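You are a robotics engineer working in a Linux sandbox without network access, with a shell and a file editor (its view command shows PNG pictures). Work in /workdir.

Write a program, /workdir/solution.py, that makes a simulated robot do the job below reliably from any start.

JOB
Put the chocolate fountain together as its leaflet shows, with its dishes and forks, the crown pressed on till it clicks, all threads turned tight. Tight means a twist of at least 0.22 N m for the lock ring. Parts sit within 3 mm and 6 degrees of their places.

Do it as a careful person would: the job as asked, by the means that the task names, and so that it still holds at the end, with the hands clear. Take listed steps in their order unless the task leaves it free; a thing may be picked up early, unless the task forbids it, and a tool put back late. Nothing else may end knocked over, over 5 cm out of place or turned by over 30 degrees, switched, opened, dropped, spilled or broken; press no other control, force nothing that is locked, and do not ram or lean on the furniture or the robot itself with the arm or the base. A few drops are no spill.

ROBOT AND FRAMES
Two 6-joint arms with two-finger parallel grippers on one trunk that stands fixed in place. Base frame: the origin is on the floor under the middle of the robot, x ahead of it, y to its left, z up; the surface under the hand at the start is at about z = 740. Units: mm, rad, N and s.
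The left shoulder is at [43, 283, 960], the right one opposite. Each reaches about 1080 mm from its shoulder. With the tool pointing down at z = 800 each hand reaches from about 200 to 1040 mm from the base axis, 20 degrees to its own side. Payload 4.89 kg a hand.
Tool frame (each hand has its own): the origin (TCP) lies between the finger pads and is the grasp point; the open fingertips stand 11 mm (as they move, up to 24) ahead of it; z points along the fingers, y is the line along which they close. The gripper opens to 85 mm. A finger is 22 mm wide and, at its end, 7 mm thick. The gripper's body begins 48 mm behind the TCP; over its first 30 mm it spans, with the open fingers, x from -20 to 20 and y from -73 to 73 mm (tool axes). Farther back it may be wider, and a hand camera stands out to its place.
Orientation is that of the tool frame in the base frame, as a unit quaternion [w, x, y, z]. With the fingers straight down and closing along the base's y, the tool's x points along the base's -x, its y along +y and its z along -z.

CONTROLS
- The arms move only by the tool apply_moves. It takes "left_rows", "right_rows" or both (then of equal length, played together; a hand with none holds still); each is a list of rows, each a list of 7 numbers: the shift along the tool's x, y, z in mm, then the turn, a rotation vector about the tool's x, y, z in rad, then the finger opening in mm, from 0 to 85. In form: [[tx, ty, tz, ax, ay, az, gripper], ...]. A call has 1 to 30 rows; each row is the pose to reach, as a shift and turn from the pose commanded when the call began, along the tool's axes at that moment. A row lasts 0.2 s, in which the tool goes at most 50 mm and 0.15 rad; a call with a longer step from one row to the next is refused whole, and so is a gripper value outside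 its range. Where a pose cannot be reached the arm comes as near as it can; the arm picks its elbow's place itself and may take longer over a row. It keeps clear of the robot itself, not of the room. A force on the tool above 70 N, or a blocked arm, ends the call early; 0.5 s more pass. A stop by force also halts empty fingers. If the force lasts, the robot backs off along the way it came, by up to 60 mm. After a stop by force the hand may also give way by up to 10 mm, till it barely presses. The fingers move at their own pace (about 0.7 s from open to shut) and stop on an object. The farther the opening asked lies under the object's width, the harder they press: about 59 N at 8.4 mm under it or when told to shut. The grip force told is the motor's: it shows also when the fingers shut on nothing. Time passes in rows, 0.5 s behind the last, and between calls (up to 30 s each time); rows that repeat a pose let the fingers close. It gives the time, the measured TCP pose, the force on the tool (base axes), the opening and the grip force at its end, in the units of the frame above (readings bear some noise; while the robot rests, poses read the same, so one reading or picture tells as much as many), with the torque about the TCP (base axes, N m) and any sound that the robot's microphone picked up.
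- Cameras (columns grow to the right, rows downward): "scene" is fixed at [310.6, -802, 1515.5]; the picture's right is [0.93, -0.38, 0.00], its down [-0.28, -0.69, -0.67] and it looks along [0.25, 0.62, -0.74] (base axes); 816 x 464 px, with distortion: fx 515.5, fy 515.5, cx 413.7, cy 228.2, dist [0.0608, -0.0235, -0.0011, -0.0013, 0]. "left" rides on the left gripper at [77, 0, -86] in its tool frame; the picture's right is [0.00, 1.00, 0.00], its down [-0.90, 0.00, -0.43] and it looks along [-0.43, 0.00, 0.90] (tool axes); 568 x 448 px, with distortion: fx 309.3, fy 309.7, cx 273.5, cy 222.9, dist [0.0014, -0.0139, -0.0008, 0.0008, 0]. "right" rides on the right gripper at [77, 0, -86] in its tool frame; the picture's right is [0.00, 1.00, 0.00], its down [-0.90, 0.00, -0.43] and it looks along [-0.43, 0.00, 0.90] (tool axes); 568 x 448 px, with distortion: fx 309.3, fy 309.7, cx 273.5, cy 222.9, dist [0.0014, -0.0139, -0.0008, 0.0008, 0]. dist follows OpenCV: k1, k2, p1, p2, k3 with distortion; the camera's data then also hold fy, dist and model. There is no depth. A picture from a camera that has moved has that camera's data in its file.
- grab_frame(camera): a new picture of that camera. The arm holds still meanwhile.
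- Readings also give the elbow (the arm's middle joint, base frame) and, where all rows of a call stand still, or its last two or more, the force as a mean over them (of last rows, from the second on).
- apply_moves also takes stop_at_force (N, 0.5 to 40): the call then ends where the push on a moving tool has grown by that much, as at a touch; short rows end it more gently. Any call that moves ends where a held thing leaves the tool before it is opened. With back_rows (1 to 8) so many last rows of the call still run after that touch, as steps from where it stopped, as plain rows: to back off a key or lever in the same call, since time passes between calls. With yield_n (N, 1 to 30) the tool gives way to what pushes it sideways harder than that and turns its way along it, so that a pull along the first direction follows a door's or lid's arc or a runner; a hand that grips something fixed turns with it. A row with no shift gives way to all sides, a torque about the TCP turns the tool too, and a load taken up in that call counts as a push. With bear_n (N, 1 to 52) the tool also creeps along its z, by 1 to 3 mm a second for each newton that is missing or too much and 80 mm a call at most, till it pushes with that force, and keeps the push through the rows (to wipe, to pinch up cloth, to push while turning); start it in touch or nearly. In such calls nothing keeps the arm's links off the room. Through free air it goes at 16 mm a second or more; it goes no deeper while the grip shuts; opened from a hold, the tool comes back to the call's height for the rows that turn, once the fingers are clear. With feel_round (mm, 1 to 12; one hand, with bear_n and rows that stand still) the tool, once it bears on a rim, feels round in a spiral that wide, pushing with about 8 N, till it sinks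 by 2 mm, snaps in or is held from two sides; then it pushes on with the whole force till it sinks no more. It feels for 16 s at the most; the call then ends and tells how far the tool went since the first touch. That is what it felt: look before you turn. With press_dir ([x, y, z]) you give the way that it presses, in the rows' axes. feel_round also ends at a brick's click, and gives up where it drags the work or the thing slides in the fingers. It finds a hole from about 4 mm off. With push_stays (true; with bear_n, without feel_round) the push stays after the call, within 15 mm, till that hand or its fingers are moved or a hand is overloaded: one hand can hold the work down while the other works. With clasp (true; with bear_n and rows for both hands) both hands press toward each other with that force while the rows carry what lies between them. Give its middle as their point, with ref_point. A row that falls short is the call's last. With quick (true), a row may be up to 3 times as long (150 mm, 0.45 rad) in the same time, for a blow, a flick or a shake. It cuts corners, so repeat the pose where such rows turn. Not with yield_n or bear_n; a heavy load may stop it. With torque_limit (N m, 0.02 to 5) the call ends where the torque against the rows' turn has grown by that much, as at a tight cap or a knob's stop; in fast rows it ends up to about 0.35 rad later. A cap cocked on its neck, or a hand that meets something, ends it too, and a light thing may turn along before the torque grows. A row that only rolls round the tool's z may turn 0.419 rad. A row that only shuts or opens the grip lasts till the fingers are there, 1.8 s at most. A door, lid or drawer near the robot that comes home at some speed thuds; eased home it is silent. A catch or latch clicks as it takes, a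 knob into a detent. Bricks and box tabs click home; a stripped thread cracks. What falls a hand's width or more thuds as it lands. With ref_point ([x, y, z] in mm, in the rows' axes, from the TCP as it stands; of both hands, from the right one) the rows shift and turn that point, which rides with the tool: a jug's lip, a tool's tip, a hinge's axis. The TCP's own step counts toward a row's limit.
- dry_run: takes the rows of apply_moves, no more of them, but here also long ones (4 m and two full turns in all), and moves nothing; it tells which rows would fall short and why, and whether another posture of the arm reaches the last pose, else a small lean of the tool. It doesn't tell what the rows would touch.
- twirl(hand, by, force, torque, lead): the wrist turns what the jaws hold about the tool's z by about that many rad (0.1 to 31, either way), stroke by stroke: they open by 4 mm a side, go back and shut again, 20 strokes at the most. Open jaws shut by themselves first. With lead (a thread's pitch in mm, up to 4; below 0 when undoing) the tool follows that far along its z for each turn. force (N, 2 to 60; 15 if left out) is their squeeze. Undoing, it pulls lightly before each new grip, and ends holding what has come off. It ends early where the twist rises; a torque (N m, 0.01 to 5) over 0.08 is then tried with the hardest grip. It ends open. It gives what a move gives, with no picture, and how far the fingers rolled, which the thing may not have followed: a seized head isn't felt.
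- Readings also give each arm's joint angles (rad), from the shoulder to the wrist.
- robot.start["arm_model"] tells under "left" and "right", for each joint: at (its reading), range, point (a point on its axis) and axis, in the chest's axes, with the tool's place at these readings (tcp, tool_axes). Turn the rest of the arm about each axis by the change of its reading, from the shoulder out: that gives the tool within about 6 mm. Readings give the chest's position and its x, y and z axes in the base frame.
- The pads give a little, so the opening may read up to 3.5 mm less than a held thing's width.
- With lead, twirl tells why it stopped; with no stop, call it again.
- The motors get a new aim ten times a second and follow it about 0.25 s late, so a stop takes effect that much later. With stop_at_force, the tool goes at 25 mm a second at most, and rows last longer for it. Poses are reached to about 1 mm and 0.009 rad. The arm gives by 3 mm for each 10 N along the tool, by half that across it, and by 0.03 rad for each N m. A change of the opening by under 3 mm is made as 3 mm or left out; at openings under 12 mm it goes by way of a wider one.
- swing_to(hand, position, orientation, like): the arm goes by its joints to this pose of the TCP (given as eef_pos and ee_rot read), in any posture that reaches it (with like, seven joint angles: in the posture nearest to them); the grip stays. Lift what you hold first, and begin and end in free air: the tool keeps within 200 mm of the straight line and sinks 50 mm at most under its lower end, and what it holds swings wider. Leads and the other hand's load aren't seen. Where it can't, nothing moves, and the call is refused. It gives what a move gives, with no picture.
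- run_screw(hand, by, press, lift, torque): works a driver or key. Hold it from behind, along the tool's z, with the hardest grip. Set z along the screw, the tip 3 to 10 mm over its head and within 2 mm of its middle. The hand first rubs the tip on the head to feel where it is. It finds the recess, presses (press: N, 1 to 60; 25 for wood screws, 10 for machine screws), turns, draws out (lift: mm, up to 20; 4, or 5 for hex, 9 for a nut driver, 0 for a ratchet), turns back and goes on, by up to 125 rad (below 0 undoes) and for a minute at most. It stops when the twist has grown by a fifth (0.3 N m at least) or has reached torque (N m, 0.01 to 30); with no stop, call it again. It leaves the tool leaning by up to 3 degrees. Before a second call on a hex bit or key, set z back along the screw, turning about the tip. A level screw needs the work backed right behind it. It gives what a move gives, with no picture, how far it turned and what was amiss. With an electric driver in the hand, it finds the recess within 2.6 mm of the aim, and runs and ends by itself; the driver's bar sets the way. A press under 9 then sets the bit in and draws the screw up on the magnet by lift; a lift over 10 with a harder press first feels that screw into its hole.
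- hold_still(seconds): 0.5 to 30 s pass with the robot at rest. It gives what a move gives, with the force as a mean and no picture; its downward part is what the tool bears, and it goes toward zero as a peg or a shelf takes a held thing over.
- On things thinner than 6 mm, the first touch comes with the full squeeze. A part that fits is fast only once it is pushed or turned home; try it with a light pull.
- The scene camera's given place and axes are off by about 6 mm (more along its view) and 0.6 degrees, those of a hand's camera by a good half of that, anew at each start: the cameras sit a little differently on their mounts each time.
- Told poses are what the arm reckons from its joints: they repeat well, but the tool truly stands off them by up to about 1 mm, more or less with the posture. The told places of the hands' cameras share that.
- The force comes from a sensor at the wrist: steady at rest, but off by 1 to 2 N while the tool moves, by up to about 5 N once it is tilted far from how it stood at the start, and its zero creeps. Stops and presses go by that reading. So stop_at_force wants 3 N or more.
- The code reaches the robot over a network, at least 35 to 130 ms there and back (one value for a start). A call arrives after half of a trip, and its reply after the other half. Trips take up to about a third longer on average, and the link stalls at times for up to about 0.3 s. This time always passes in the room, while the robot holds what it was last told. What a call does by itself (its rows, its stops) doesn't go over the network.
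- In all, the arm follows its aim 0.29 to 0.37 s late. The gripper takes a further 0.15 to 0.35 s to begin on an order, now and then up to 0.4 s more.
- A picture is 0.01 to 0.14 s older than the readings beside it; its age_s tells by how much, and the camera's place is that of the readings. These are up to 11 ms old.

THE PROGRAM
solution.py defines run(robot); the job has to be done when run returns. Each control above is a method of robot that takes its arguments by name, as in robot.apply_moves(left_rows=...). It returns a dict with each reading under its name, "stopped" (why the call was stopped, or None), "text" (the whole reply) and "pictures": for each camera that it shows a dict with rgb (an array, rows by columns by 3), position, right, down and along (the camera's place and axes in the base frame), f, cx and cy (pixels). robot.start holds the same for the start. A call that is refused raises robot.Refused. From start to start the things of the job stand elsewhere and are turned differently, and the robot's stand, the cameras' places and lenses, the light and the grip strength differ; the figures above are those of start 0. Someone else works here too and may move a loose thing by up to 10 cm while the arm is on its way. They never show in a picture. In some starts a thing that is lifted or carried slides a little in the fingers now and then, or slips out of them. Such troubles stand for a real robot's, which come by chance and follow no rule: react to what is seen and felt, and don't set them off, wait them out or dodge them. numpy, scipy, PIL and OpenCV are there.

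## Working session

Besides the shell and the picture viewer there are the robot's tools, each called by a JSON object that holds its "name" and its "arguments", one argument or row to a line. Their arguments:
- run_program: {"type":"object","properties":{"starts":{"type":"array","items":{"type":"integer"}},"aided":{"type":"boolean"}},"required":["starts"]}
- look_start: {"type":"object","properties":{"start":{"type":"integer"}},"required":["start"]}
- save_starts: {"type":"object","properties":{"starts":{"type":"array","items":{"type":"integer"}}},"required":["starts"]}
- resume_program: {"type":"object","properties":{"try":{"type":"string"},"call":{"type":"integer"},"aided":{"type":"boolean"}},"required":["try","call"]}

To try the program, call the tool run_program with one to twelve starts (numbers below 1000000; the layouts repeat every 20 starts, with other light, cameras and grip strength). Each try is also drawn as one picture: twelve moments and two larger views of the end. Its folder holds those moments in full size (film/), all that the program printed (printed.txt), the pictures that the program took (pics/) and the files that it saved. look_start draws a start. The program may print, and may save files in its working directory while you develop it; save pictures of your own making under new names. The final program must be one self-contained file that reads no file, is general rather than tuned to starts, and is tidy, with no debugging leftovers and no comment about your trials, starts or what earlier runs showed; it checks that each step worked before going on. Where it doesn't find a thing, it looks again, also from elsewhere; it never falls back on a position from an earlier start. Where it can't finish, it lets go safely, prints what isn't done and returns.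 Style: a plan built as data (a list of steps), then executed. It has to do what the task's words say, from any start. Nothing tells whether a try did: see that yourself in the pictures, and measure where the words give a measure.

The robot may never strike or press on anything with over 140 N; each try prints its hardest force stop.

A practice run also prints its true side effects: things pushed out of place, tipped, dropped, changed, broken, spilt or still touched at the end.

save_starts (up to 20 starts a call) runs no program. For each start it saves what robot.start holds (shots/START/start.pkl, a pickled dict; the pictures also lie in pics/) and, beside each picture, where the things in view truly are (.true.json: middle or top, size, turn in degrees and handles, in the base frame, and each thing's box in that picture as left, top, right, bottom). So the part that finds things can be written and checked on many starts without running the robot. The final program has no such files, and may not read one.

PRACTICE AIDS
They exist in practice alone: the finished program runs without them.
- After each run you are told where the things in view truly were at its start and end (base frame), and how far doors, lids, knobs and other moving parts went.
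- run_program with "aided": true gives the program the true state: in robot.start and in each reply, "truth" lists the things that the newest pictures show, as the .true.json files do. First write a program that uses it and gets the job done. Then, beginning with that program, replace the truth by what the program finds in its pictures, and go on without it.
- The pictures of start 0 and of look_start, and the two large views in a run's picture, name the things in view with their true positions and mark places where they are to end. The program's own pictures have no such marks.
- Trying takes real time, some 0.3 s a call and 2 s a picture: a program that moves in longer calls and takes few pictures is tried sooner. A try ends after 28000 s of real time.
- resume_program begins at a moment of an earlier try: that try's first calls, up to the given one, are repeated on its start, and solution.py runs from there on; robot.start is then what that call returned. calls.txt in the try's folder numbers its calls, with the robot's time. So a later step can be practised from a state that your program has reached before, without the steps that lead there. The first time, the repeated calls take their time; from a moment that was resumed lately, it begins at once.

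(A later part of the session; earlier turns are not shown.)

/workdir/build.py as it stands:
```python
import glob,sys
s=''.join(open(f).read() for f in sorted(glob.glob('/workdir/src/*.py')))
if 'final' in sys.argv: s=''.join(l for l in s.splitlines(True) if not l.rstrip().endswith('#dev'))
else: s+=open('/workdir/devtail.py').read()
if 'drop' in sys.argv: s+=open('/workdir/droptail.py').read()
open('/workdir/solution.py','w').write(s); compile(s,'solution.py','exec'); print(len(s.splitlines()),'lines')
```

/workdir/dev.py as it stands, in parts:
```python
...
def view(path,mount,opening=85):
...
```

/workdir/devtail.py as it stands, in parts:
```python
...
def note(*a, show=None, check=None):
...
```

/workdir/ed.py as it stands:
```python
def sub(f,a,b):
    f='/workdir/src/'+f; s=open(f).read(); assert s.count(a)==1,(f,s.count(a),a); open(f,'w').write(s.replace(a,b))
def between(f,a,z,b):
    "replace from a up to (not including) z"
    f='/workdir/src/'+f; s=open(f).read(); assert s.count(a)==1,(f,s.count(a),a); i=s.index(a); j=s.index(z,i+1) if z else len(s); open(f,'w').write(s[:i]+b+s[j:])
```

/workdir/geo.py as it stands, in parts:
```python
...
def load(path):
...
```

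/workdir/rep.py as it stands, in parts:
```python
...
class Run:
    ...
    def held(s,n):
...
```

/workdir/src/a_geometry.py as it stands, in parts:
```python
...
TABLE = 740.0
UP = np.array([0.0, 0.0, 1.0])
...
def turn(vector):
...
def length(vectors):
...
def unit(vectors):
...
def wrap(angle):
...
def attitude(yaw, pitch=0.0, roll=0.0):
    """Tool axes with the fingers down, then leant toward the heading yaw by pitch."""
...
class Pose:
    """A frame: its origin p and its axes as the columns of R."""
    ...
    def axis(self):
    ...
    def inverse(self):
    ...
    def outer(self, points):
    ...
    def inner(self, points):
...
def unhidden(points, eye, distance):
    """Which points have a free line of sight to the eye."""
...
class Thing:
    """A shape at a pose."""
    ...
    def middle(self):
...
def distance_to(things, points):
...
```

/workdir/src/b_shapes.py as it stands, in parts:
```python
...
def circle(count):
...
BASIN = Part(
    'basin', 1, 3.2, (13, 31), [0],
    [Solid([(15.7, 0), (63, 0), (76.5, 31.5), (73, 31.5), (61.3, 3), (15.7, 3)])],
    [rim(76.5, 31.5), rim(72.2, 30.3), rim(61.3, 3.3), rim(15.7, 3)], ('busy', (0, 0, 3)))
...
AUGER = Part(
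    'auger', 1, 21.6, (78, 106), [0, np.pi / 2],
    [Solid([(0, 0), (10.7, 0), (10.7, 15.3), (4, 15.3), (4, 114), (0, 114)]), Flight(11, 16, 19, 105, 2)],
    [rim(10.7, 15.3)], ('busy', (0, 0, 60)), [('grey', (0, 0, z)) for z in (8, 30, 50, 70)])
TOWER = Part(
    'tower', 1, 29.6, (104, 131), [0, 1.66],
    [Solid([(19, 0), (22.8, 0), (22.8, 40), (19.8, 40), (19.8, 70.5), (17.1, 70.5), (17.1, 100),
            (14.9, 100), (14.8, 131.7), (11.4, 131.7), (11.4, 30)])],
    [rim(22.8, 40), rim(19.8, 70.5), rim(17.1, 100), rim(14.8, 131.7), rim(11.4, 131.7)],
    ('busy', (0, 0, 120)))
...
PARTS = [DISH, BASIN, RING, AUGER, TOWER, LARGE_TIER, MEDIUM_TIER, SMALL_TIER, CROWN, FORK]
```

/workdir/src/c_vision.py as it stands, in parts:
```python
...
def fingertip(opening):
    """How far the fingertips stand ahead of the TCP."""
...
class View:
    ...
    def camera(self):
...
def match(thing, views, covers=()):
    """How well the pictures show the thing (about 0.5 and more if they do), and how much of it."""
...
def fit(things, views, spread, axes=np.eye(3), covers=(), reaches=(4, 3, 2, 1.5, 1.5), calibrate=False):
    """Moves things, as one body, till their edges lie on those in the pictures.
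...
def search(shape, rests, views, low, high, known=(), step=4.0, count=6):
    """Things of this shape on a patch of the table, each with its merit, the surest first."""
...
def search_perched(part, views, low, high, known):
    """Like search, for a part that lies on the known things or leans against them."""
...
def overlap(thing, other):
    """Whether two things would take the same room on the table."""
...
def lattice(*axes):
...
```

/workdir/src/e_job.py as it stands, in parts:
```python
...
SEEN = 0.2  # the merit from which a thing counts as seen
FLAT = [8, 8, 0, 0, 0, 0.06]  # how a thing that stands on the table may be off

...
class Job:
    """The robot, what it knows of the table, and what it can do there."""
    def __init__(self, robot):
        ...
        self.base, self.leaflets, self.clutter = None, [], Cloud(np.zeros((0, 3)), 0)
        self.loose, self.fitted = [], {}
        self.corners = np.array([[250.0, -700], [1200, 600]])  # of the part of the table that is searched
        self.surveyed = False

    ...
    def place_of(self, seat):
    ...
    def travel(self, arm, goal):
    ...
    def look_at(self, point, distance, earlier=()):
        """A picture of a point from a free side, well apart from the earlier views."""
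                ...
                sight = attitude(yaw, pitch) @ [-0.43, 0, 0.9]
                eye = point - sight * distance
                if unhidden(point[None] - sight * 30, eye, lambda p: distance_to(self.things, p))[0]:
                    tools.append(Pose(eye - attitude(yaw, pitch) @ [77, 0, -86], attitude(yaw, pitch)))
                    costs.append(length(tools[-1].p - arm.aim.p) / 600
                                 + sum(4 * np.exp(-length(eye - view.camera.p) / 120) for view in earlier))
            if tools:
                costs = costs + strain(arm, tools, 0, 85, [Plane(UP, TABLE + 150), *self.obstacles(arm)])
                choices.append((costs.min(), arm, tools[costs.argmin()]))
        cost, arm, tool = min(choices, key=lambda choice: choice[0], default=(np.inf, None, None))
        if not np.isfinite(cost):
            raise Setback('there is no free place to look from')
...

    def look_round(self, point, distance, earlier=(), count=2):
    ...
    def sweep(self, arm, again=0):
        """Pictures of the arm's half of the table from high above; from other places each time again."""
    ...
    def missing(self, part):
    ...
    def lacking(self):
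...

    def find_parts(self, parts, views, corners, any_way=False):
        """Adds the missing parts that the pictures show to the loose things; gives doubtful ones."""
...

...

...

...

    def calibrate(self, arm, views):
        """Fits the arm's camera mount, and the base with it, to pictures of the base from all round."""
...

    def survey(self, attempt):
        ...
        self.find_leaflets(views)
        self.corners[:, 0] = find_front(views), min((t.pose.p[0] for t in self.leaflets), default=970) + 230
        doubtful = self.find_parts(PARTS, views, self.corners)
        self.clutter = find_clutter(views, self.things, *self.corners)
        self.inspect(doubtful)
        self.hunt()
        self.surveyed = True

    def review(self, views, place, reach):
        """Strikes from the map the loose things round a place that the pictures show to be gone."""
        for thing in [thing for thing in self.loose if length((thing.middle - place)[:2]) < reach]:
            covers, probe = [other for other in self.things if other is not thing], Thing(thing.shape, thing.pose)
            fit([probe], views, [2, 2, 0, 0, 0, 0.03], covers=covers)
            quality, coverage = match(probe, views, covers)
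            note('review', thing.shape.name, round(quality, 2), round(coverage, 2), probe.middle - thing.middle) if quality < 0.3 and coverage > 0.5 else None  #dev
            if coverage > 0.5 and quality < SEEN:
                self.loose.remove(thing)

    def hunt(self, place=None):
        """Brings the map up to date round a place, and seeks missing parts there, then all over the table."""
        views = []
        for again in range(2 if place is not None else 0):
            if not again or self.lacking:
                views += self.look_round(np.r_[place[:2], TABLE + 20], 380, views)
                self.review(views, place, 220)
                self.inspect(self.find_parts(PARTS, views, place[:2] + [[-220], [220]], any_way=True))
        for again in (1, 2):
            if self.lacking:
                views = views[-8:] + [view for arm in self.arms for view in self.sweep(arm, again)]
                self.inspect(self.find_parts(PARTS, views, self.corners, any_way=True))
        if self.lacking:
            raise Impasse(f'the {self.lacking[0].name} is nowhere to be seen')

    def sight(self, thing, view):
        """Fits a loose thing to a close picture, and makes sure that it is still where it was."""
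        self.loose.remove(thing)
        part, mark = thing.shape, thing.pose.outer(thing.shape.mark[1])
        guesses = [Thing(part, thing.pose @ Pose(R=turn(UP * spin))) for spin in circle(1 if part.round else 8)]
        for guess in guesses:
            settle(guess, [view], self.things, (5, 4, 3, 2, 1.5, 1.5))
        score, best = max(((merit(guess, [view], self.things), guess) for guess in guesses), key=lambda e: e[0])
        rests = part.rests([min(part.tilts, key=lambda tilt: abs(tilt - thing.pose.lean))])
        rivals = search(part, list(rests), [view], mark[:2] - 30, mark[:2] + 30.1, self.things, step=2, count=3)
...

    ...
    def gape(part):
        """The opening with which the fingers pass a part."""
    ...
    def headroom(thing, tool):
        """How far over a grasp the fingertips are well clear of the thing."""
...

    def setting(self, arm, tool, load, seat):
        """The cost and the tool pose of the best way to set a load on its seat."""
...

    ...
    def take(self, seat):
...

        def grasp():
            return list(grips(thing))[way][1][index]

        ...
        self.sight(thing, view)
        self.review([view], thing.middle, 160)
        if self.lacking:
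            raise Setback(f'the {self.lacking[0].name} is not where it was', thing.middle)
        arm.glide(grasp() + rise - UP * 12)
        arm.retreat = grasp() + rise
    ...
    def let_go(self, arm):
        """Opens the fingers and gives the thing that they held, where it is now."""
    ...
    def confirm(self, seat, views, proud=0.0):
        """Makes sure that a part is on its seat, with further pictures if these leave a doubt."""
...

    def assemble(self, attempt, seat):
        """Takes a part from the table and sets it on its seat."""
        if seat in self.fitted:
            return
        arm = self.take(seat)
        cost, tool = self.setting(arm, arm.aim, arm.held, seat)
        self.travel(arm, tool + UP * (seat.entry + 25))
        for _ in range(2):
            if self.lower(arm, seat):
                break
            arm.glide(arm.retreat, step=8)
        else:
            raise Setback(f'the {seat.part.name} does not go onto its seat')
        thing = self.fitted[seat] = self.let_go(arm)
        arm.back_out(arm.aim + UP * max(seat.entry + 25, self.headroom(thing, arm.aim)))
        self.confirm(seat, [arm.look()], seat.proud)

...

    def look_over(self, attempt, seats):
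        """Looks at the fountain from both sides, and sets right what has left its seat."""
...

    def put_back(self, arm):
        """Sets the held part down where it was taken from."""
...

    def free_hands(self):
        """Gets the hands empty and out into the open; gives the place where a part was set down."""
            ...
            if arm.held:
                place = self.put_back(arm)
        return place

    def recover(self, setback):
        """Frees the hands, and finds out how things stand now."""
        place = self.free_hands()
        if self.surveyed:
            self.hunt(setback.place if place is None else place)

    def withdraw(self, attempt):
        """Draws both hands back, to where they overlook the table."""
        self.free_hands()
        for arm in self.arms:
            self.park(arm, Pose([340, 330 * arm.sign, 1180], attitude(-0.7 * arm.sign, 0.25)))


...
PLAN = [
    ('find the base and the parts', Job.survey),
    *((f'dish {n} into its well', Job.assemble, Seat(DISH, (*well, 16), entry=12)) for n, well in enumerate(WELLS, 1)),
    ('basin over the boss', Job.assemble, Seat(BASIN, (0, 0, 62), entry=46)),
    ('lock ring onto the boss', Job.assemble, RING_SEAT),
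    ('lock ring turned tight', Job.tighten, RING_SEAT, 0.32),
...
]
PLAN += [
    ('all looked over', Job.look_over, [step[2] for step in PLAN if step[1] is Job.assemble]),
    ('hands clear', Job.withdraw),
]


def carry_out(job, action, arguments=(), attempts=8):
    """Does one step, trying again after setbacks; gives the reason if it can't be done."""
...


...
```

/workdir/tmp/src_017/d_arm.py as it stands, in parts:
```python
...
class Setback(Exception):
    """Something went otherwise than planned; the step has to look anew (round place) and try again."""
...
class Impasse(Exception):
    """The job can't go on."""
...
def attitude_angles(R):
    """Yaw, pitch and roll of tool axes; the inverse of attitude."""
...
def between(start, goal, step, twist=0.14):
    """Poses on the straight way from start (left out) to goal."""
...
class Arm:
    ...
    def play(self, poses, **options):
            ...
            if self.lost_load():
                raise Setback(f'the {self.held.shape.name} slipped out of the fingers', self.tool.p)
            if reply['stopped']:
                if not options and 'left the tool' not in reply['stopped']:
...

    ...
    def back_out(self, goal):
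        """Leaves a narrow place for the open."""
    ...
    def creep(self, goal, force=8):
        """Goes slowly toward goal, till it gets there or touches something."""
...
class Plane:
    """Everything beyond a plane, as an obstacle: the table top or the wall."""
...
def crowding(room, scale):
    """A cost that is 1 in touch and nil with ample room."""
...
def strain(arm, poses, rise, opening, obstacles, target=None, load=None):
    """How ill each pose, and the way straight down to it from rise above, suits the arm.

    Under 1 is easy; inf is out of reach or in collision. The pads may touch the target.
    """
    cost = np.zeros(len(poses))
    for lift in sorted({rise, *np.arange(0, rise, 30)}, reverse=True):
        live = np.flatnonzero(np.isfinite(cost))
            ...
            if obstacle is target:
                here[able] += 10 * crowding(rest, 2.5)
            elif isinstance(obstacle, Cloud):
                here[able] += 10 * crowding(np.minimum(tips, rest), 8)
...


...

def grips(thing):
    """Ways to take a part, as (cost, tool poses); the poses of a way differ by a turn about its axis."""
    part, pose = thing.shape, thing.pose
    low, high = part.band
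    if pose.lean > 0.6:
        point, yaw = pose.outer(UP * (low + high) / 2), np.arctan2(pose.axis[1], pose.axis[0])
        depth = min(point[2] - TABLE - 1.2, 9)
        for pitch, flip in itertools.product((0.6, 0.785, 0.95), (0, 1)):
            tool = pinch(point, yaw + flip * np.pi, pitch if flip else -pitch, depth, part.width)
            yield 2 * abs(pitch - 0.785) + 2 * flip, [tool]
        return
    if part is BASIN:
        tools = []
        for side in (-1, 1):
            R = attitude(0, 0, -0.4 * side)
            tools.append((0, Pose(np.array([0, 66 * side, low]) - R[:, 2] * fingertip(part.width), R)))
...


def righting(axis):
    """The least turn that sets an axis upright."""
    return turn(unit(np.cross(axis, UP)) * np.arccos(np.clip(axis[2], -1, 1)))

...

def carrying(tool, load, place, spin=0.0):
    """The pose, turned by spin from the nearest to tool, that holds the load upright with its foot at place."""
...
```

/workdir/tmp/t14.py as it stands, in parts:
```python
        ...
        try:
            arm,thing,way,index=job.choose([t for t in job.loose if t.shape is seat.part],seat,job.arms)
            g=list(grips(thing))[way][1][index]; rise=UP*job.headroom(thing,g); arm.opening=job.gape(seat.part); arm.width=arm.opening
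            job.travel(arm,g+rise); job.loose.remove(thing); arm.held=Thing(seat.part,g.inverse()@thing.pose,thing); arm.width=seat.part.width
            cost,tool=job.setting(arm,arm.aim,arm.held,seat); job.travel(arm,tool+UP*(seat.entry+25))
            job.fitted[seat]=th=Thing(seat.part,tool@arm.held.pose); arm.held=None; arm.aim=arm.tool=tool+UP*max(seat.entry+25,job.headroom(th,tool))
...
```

```bash
cd /workdir; python3 - <<'EOF'
from ed import *
f='d_arm.py'
sub(f,'''                raise Setback(f'the {self.held.shape.name} slipped out of the fingers', self.tool.p)
''','''                source = self.held.source.middle
                raise Setback(f'the {self.held.shape.name} slipped out of the fingers', (source + 2 * self.tool.p) / 3)
''')
sub(f,'''    Under 1 is easy; inf is out of reach or in collision. The pads may touch the target.
    """
    cost = np.zeros(len(poses))
''','''    Under 1 is easy; inf is out of reach or in collision. The pads may come close to the target.
    """
    cost = np.array([0.0 if pose.axis[2] < -0.38 else np.inf for pose in poses])
''')
sub(f,'''                here[able] += 10 * crowding(rest, 2.5)
''','''                here[able] += 10 * crowding(rest, 2.5) + 10 * crowding(tips, 1)
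''')
sub(f,"for lift in sorted({rise, *np.arange(0, rise, 30)}, reverse=True):","for lift in sorted({rise, min(rise, 15), *np.arange(0, rise, 30)}, reverse=True):")
between(f,'def grips(thing):','''    if part is BASIN:
        tools = []''','''def grips(thing):
    """Ways to take a part, as (cost, tool poses); the poses of a way differ by a turn about its axis.

    A part that lies is best taken with the hand leant halfway toward its top, the camera uppermost.
    """
    part, pose = thing.shape, thing.pose
    low, high = part.band
    if pose.lean > 0.6 and part is not BASIN:
        point, yaws = pose.outer(UP * (low + high) / 2), pose.heading + circle(24 if pose.lean > 2.7 else 1)
        depth = min(point[2] - TABLE - 1.2, 9)
        for flip, back in itertools.product((0, 1), (0.785, 0.6, 0.95, 0.3, 1.15, 0, -0.4)):
            yield 2 * abs(back - 0.785) + 2 * flip, [
                pinch(point, yaw + flip * np.pi, back if flip else -back, depth, part.width) for yaw in yaws]
        return
''')
sub(f,'''    return turn(unit(np.cross(axis, UP)) * np.arccos(np.clip(axis[2], -1, 1)))''','''    return turn(unit(np.cross(axis + [1e-6, 0, 0], UP)) * np.arccos(np.clip(axis[2], -1, 1)))''')
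between(f,'def carrying(',None,'''def carrying(tool, load, place, spin=0.0, tilt=0.0):
    """The pose, turned by spin from the nearest to tool, that holds the load upright with its foot at place.

    With tilt, the load leans by that much, to the side that brings the fingers down.
    """
    R = turn(UP * spin) @ righting(tool.R @ load.pose.axis) @ tool.R
    R = turn(unit(np.cross(UP, R[:, 2])) * tilt) @ R
    return Pose(place - R @ load.pose.p, R)


''')
f='e_job.py'
sub(f,'''FLAT = [8''','''SURE = 0.28  # the same for a thing that may have fallen, and lie in any way
HARD = 7  # the cost from which a pose is not used
FLAT = [8''')
sub(f,'''        self.loose, self.fitted = [], {}
''','''        self.loose, self.fitted, self.begun = [], {}, []
''')
sub(f,'''                eye = point - sight * distance
                if unhidden(point[None] - sight * 30, eye, lambda p: distance_to(self.things, p))[0]:
                    tools.append(Pose(eye - attitude(yaw, pitch) @ [77, 0, -86], attitude(yaw, pitch)))
                    costs.append(length(tools[-1].p - arm.aim.p) / 600
                                 + sum(4 * np.exp(-length(eye - view.camera.p) / 120) for view in earlier))
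            if tools:
                costs = costs + strain(arm, tools, 0, 85, [Plane(UP, TABLE + 150), *self.obstacles(arm)])
                choices.append((costs.min(), arm, tools[costs.argmin()]))
        cost, arm, tool = min(choices, key=lambda choice: choice[0], default=(np.inf, None, None))
''','''                eye = point - sight * distance
                hidden = not unhidden(point[None] - sight * 30, eye, lambda p: distance_to(self.things, p))[0]
                tools.append(Pose(eye - attitude(yaw, pitch) @ [77, 0, -86], attitude(yaw, pitch)))
                costs.append(length(tools[-1].p - arm.aim.p) / 600 + 5 * hidden
                             + sum(4 * np.exp(-length(eye - view.camera.p) / 120) for view in earlier))
            costs = costs + strain(arm, tools, 0, 85, [Plane(UP, TABLE + 150), *self.obstacles(arm)])
            choices.append((costs.min(), arm, tools[costs.argmin()]))
        cost, arm, tool = min(choices, key=lambda choice: choice[0])
''')
between(f,'    def find_parts(self','    def calibrate(','''    def find_parts(self, parts, views, corners, enough, any_way=True, perched=False):
        """Adds the missing parts that the pictures show with enough merit to the map; gives doubtful ones."""
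        found, added, corners = [], [], np.clip(corners, *self.corners)
        for part in filter(self.missing, parts):
            rests = part.rests(part.tilts if any_way else part.tilts[:1])
            flat = search(part, rests, views, *corners, self.things, count=4 + 3 * self.missing(part))
            found += flat
            if perched and sum(score > SURE for score, _ in flat) < self.missing(part):
                found += search_perched(part, views, *corners, self.things)
        found.sort(key=lambda entry: -entry[0])

        def wanted(thing):
            return self.missing(thing.shape) and not any(overlap(thing, other) for other in added)

        for score, thing in found:
            if score > enough and wanted(thing):
                added.append(thing)
                self.loose.append(thing)
                note('found', thing.shape.name, round(score, 2), thing.middle, round(thing.pose.lean, 2), check=thing)  #dev
        return [thing for score, thing in found if score > SEEN / 3 and wanted(thing)]

    def inspect(self, doubtful):
        """Looks closely at things that may be missing parts."""
        for thing in doubtful[:4]:
            if self.missing(thing.shape):
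                note('inspect', thing.shape.name, thing.middle, round(thing.pose.lean, 2))  #dev
                views = self.look_round(thing.middle, 260, count=3 if self.surveyed else 2)
                mark = thing.pose.outer(thing.shape.mark[1])
                self.find_parts([thing.shape], views, mark[:2] + [[-60], [60]], SEEN, perched=self.surveyed)

''')
sub(f,"default=970) + 230","default=970) + 195")
sub(f,'''        doubtful = self.find_parts(PARTS, views, self.corners)
''','''        doubtful = self.find_parts(PARTS, views, self.corners, SEEN, any_way=False)
''')
sub(f,'''        self.hunt()
        self.surveyed = True
''','''        self.comb(PARTS)
        self.surveyed = True
''')
between(f,'    def review(self','    def sight(self','''    def review(self, views, place, reach):
        """Strikes from the map the loose things round a place that the pictures show to be gone; gives them."""
        gone = []
        for thing in [thing for thing in self.loose if length((thing.middle - place)[:2]) < reach]:
            covers, probe = [other for other in self.things if other is not thing], Thing(thing.shape, thing.pose)
            fit([probe], views, [2, 2, 0, 0, 0, 0.03], covers=covers)
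            quality, coverage = match(probe, views, covers)
            note('review', thing.shape.name, round(quality, 2), round(coverage, 2), probe.middle - thing.middle) if quality < 0.3 and coverage > 0.5 else None  #dev
            if coverage > 0.5 and quality < SEEN:
                self.loose.remove(thing)
                gone.append(thing)
        return gone

    def hunt(self, place):
        """Brings the map up to date round a place, and seeks the missing parts there."""
        views = []
        for again in (False, True):
            if not again or self.lacking:
                views += self.look_round(np.r_[place[:2], TABLE + 20], 380, views)
                self.review(views, place, 220)
                doubtful = self.find_parts(PARTS, views, place[:2] + [[-220], [220]], SURE, perched=again)
                self.inspect(doubtful if again else [])

    def comb(self, parts):
        """Seeks these parts all over the table, if they are missing."""
        views = []
        for again in (1, 2, 3):
            if any(map(self.missing, parts)):
                views = views[-8:] + [view for arm in self.arms for view in self.sweep(arm, again)]
                self.inspect(self.find_parts(parts, views, self.corners, SURE, perched=again == 2))
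        for part in filter(self.missing, parts):
            raise Impasse(f'the {part.name} is nowhere to be seen')

''')
between(f,'    def setting(self','''        def grasp():''','''    def easiest(self, arm, load, tools, rise, costs):
        """Of some tool poses for setting down a load, the cost and the pose of the best."""
        obstacles = [obstacle for obstacle in self.obstacles(arm) if obstacle is not load.source]
        costs = costs + strain(arm, tools, rise, self.gape(load.shape), obstacles)
        return costs.min(), tools[costs.argmin()]

    def onto_seat(self, arm, tool, load, seat):
        """The best way to set a load on its seat."""
        tools = [carrying(tool, load, self.place_of(seat), spin) for spin in circle(24)]
        return self.easiest(arm, load, tools, seat.entry + 25, 0.05 * np.abs(wrap(circle(24))))

    def onto_table(self, arm, tool, load):
        """The best way to set a load on a free spot of the table, in its usual rest or the next to it."""
        spots = lattice(np.arange(self.corners[0, 0] + 100, 800, 25), range(-500, 400, 25), [TABLE]).reshape(-1, 3)
        others = [self.clutter.tree.data, *(t.pose.outer(t.shape.hull) for t in self.things if t is not load.source)]
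        room = cKDTree(np.vstack(others) * [1, 1, 0] + UP * TABLE).query(spots)[0]
        spot = spots[np.argmax(np.minimum(room, 140) - 0.1 * length(spots - [600, 250 * arm.sign, TABLE]))]
        tools, costs = [], []
        for (rank, tilt), spin in itertools.product(enumerate(load.shape.tilts[:2]), circle(12)):
            trial = carrying(tool, load, spot, spin, tilt)
            pose = trial @ load.pose
            foot = np.r_[pose.outer(load.shape.middle)[:2], pose.outer(load.shape.hull)[:, 2].min()]
            tools.append(trial + (spot - foot))
            costs.append(2 * rank + 0.5 * (1 - arm.sign * pose.axis[1]))
        return self.easiest(arm, load, tools, 60, costs)

    def choose(self, things, setting):
        """The best of these things to take and set down so, as (arm, thing, index of the way, of the pose)."""
        best = (HARD, None)
        for arm, thing in itertools.product(self.arms, things):
            extra = 0.4 * (length(arm.aim.p - arm.home.p) < 10) + max(0, -arm.sign * thing.middle[1]) / 300
            for way, (cost, tools) in enumerate(grips(thing)):
                if cost + extra >= best[0]:
                    continue
                costs = strain(arm, tools, self.headroom(thing, tools[0]), self.gape(thing.shape),
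                               self.obstacles(arm), target=thing)
                tool, cost = tools[costs.argmin()], cost + extra + costs.min()
                if cost < best[0]:
                    cost += setting(arm, tool, Thing(thing.shape, tool.inverse() @ thing.pose, thing))[0]
                    best = min(best, (cost, (arm, thing, way, costs.argmin())), key=lambda entry: entry[0])
        note('choice', round(best[0], 2), *(best[1] and (best[1][0].side, best[1][1].middle, attitude_angles(list(grips(best[1][1]))[best[1][2]][1][best[1][3]].R)) or ()))  #dev
        return best[1]

    def shove(self, things):
        """Pushes one of these parts, which the fingers can't get round, toward the open; gives its new place."""
        best = (HARD, None)
        for thing, angle, aside in itertools.product(things, circle(12), (0, -4, 4)):
            line = Pose(thing.pose.outer(thing.shape.mark[1]) * [1, 1, 0], turn(UP * (thing.pose.heading + angle)))
            hull = thing.pose.outer(thing.shape.hull)
            ahead, across, _ = line.inner(hull).T
            first = ahead[np.abs(across - aside) < 12].min(initial=0) - 22
            for arm, yaw in itertools.product(self.arms, (0, np.pi)):
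                others = [obstacle for obstacle in self.obstacles(arm) if obstacle is not thing]
                tools = [line @ Pose([first + step, aside, TABLE + 3 + fingertip(0)], attitude(yaw))
                         for step in range(0, 81, 20)]
                room = [distance_to(others[1:], hull[::5] + line.R[:, 0] * step).min() for step in (20, 45, 70)]
                cost = crowding(min(room) + 3, 1.5) + 2 * crowding(room[-1], 15) - first / 100
                if cost < best[0] and tools[-1].p[0] > self.corners[0, 0] + 100:
                    cost += strain(arm, tools, 0, 0, others).max() + strain(arm, tools[:1], 90, 0, [*others, thing])[0]
                    best = min(best, (cost, arm, tools[0], tools[-1]), key=lambda entry: entry[0])
        if not best[1]:
            raise Impasse(f'there is no way to take the {things[0].shape.name}')
        _, arm, start, end = best
        note('shove', round(best[0], 2), arm.side, start.p, end.p)  #dev
        arm.opening = 0.0
        self.travel(arm, start + UP * 90)
        arm.retreat = start + UP * 90
        if not arm.creep(start, 6):
            arm.retreat = None
            arm.creep(end, 8)
        arm.back_out(arm.aim + UP * 90)
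        return end.p

    def take(self, seat):
        """Picks up a part for the seat, or at least so that it can be set down better; gives the arm."""
        part = seat.part
        if not any(thing.shape is part for thing in self.loose):
            self.comb([part])
        things = [thing for thing in self.loose if thing.shape is part]
        choice = self.choose(things, lambda *hold: self.onto_seat(*hold, seat)) or self.choose(things, self.onto_table)
        if not choice:
            raise Setback(f'the {part.name} had to be pushed into the open', self.shove(things))
        arm, thing, way, index = choice

''')
sub(f,'''        self.review([view], thing.middle, 160)
        if self.lacking:
            raise Setback(f'the {self.lacking[0].name} is not where it was', thing.middle)
''','''        for other in self.review([view], thing.middle, 160):
            raise Setback(f'the {other.shape.name} is not where it was', thing.middle)
''')
between(f,'    def assemble(self','''        for _ in range(2):
            if self.lower''','''    def assemble(self, attempt, seat):
        """Sets a part on its seat, and before it any that has been knocked off its own."""
        if seat not in self.begun:
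            self.begun.append(seat)
        for due in self.begun:
            if due not in self.fitted:
                self.fetch(due)

    def fetch(self, seat):
        """Takes a part from the table and sets it on its seat."""
        arm = self.take(seat)
        cost, tool = self.onto_seat(arm, arm.aim, arm.held, seat)
        if cost > HARD:
            raise Setback(f'the {seat.part.name} has to be set down and taken anew')
        self.travel(arm, tool + UP * (seat.entry + 25))
''')
between(f,'    def look_over(self','    def free_hands(','''    def look_over(self, attempt):
        """Looks at the fountain from both sides, and sets right what has left its seat."""
        self.assemble(attempt, self.begun[-1])
        views = []
        for side in (-1, 1):
            views.append(self.look_at(self.base.pose.outer([110 * side, 0, 100]), 300, views))
        for seat in self.begun:
            if match(self.fitted[seat], views, self.fountain)[1] > 0.4:
                self.confirm(seat, views)

    def put_down(self, arm):
        """Sets the held part down on the table, and gives the place."""
        cost, goal = self.onto_table(arm, arm.aim, arm.held)
        if not np.isfinite(cost):
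            goal = arm.held.source.pose @ arm.held.pose.inverse()
        above = goal + UP * (self.headroom(Thing(arm.held.shape, goal @ arm.held.pose), goal) + 15)
        note('put down', round(cost, 2), goal.p, attitude_angles(goal.R), round((goal @ arm.held.pose).lean, 2))  #dev
        self.travel(arm, above)
        arm.retreat = above
        arm.creep(goal - UP * 8, 5)
        thing = self.let_go(arm)
        arm.back_out(above)
        return thing.middle

''')
sub(f,"place = self.put_back(arm)","place = self.put_down(arm)")
between(f,'    def recover(self','    def withdraw(','''    def recover(self, setback):
        """Frees the hands, and finds out how things stand now."""
        place = self.free_hands()
        place = setback.place if place is None else place
        if self.surveyed and place is not None:
            for seat, thing in list(self.fitted.items())[-1:]:
                if length((place - thing.middle)[:2]) < 150 and seat.part in (AUGER, TOWER):
                    self.confirm(seat, [self.look_at(thing.middle, 260)])
            self.hunt(place)

''')
sub(f,''']
PLAN += [
    ('all looked over', Job.look_over, [step[2] for step in PLAN if step[1] is Job.assemble]),
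''','''    ('all looked over', Job.look_over),
''')
sub(f,"attempts=8","attempts=10")
EOF
sed -i 's/job.setting(/job.onto_seat(/; s/job.choose(\[t for t in job.loose if t.shape is seat.part\],seat,job.arms)/job.choose([t for t in job.loose if t.shape is seat.part],lambda *h:job.onto_seat(*h,seat))/' tmp/t14.py
python3 build.py; cat tmp/t9.py | head -30
```

```text
1827 lines
from t8 import *
def scene(s):
    d=pickle.load(open('/workdir/tmp/scene%d.pkl'%s,'rb')); job=Job(R0); P={p.name:p for p in PARTS}
    job.base=Thing(BASE,Pose(*d['base'])); job.leaflets=[Thing(LEAFLET,Pose(*l)) for l in d['leaf']]; job.loose=[Thing(P[n],Pose(p,R)) for n,p,R in d['loose']]; job.clutter=Cloud(d['clutter'],6); job.floor=Plane(UP,TABLE); job.corners[1,0]=job.leaflets[0].pose.p[0]+230; return job
if __name__=='__main__':
  ims=[]
  for s in map(int,sys.argv[1:]):
    V,T,M,b=calibrated(s); job=scene(s)
    for v in (V[0],V[9],V[11]):
        im=np.ascontiguousarray(overlay(v,job.things)[::-1,::-1]); px=v.project(job.clutter.tree.data[:-2])[0]
        for p in px: cv2.circle(im,tuple(p.astype(int).clip(-999,999)),1,(255,0,255),-1)
        ims.append(im[::-1,::-1])
  sheet(ims,3)
```

```bash
cd /workdir && ls && ls runs | tail -30 && wc -l src/*.py solution.py && cat build.py && cat droptail.py
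```

```text
build.py
dev.py
devtail.py
dimfit.py
dims.py
droptail.py
ed.py
geo.py
lib0.py
lib1.py
mont.py
pics
py
rep.py
runs
shots
solution.py
src
start0
tmp
016_start224
016_start227
017_start213
017_start214
017_start215
017_start216
017_start217
017_start219
017_start221
017_start222
017_start223
017_start227
018_start300
018_start301
018_start302
018_start303
018_start304
018_start305
018_start306
018_start307
018_start308
018_start309
019_start310
019_start311
019_start312
019_start313
019_start314
019_start315
019_start316
019_start317
   303 src/a_geometry.py
   103 src/b_shapes.py
   413 src/c_vision.py
   324 src/d_arm.py
   643 src/e_job.py
  1827 solution.py
  3613 total
import glob,sys
s=''.join(open(f).read() for f in sorted(glob.glob('/workdir/src/*.py')))
if 'final' in sys.argv: s=''.join(l for l in s.splitlines(True) if not l.rstrip().endswith('#dev'))
else: s+=open('/workdir/devtail.py').read()
if 'drop' in sys.argv: s+=open('/workdir/droptail.py').read()
open('/workdir/solution.py','w').write(s); compile(s,'solution.py','exec'); print(len(s.splitlines()),'lines')


# ======== test harness: lets parts go in mid-carry
_travel = Job.travel
_DROP = {'done': set(), 'rng': None}
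_CHANCE = {'dish': 0.45, 'basin': 0.45, 'lock ring': 0.4, 'auger': 0.6, 'tower': 0.6, 'large tier': 0.35, 'medium tier': 0.35, 'small tier': 0.35, 'crown': 0.5, 'fork': 0.15}
def _drop_travel(self, arm, goal):
    if _DROP['rng'] is None: _DROP['rng'] = np.random.default_rng(int(abs(self.robot.start['left_eef_pos'][0] * 1000 + self.robot.start['right_eef_pos'][1] * 10)))
    rng = _DROP['rng']
    key = arm.held and (arm.held.shape.name, len(self.fitted))
    if key and key not in _DROP['done']:
        _DROP['done'].add(key)
        if rng.random() < _CHANCE[key[0]]:
            for other in self.arms:
                if other is not arm: self.park(other, other.home)
            poses = find_way(arm, goal, self.obstacles(arm))
            k = int(rng.random() * _SHARE * len(poses)); batch = poses[:k + 5][:30]; k = min(k, len(batch) - 1)
            while len(batch) < k + 5: batch.append(batch[-1])
            steps = [arm.aim.inverse() @ pose for pose in batch]
            rows = [[*step.p, *turn_vector(step.R), arm.opening if i < k else arm.held.shape.width + 10] for i, step in enumerate(steps)]
            reply = self.robot.apply_moves(**{arm.side + '_rows': np.array(rows[:30]).tolist()}); arm.follow(reply, None)
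            print('    DROP', key[0], 'row', k, 'of', len(poses), 'at', batch[min(k + 2, len(batch) - 1)].p, 'from', arm.held.source.middle, 'base', self.base.pose.p)
            held, arm.held = arm.held, None
            arm.play([arm.aim] * 5); arm.held = held
            _DROP['watch'] = key[0]
            raise Setback(f'the {key[0]} slipped out of the fingers', arm.tool.p)
    _travel(self, arm, goal)
Job.travel = _drop_travel
_SHARE = 0.6
_shot = shot
def shot(arm, view, reply):
    _shot(arm, view, reply)
    if _DROP.get('watch'):
        L = [(t['centre'], t['tilt']) for t in _D['truth'] or [] if t['name'] == _NAMES.get(_DROP['watch'], _DROP['watch'])]
        if L: print('    LANDED', _DROP['watch'], L, '#%d' % view.n); _DROP['watch'] = None
```

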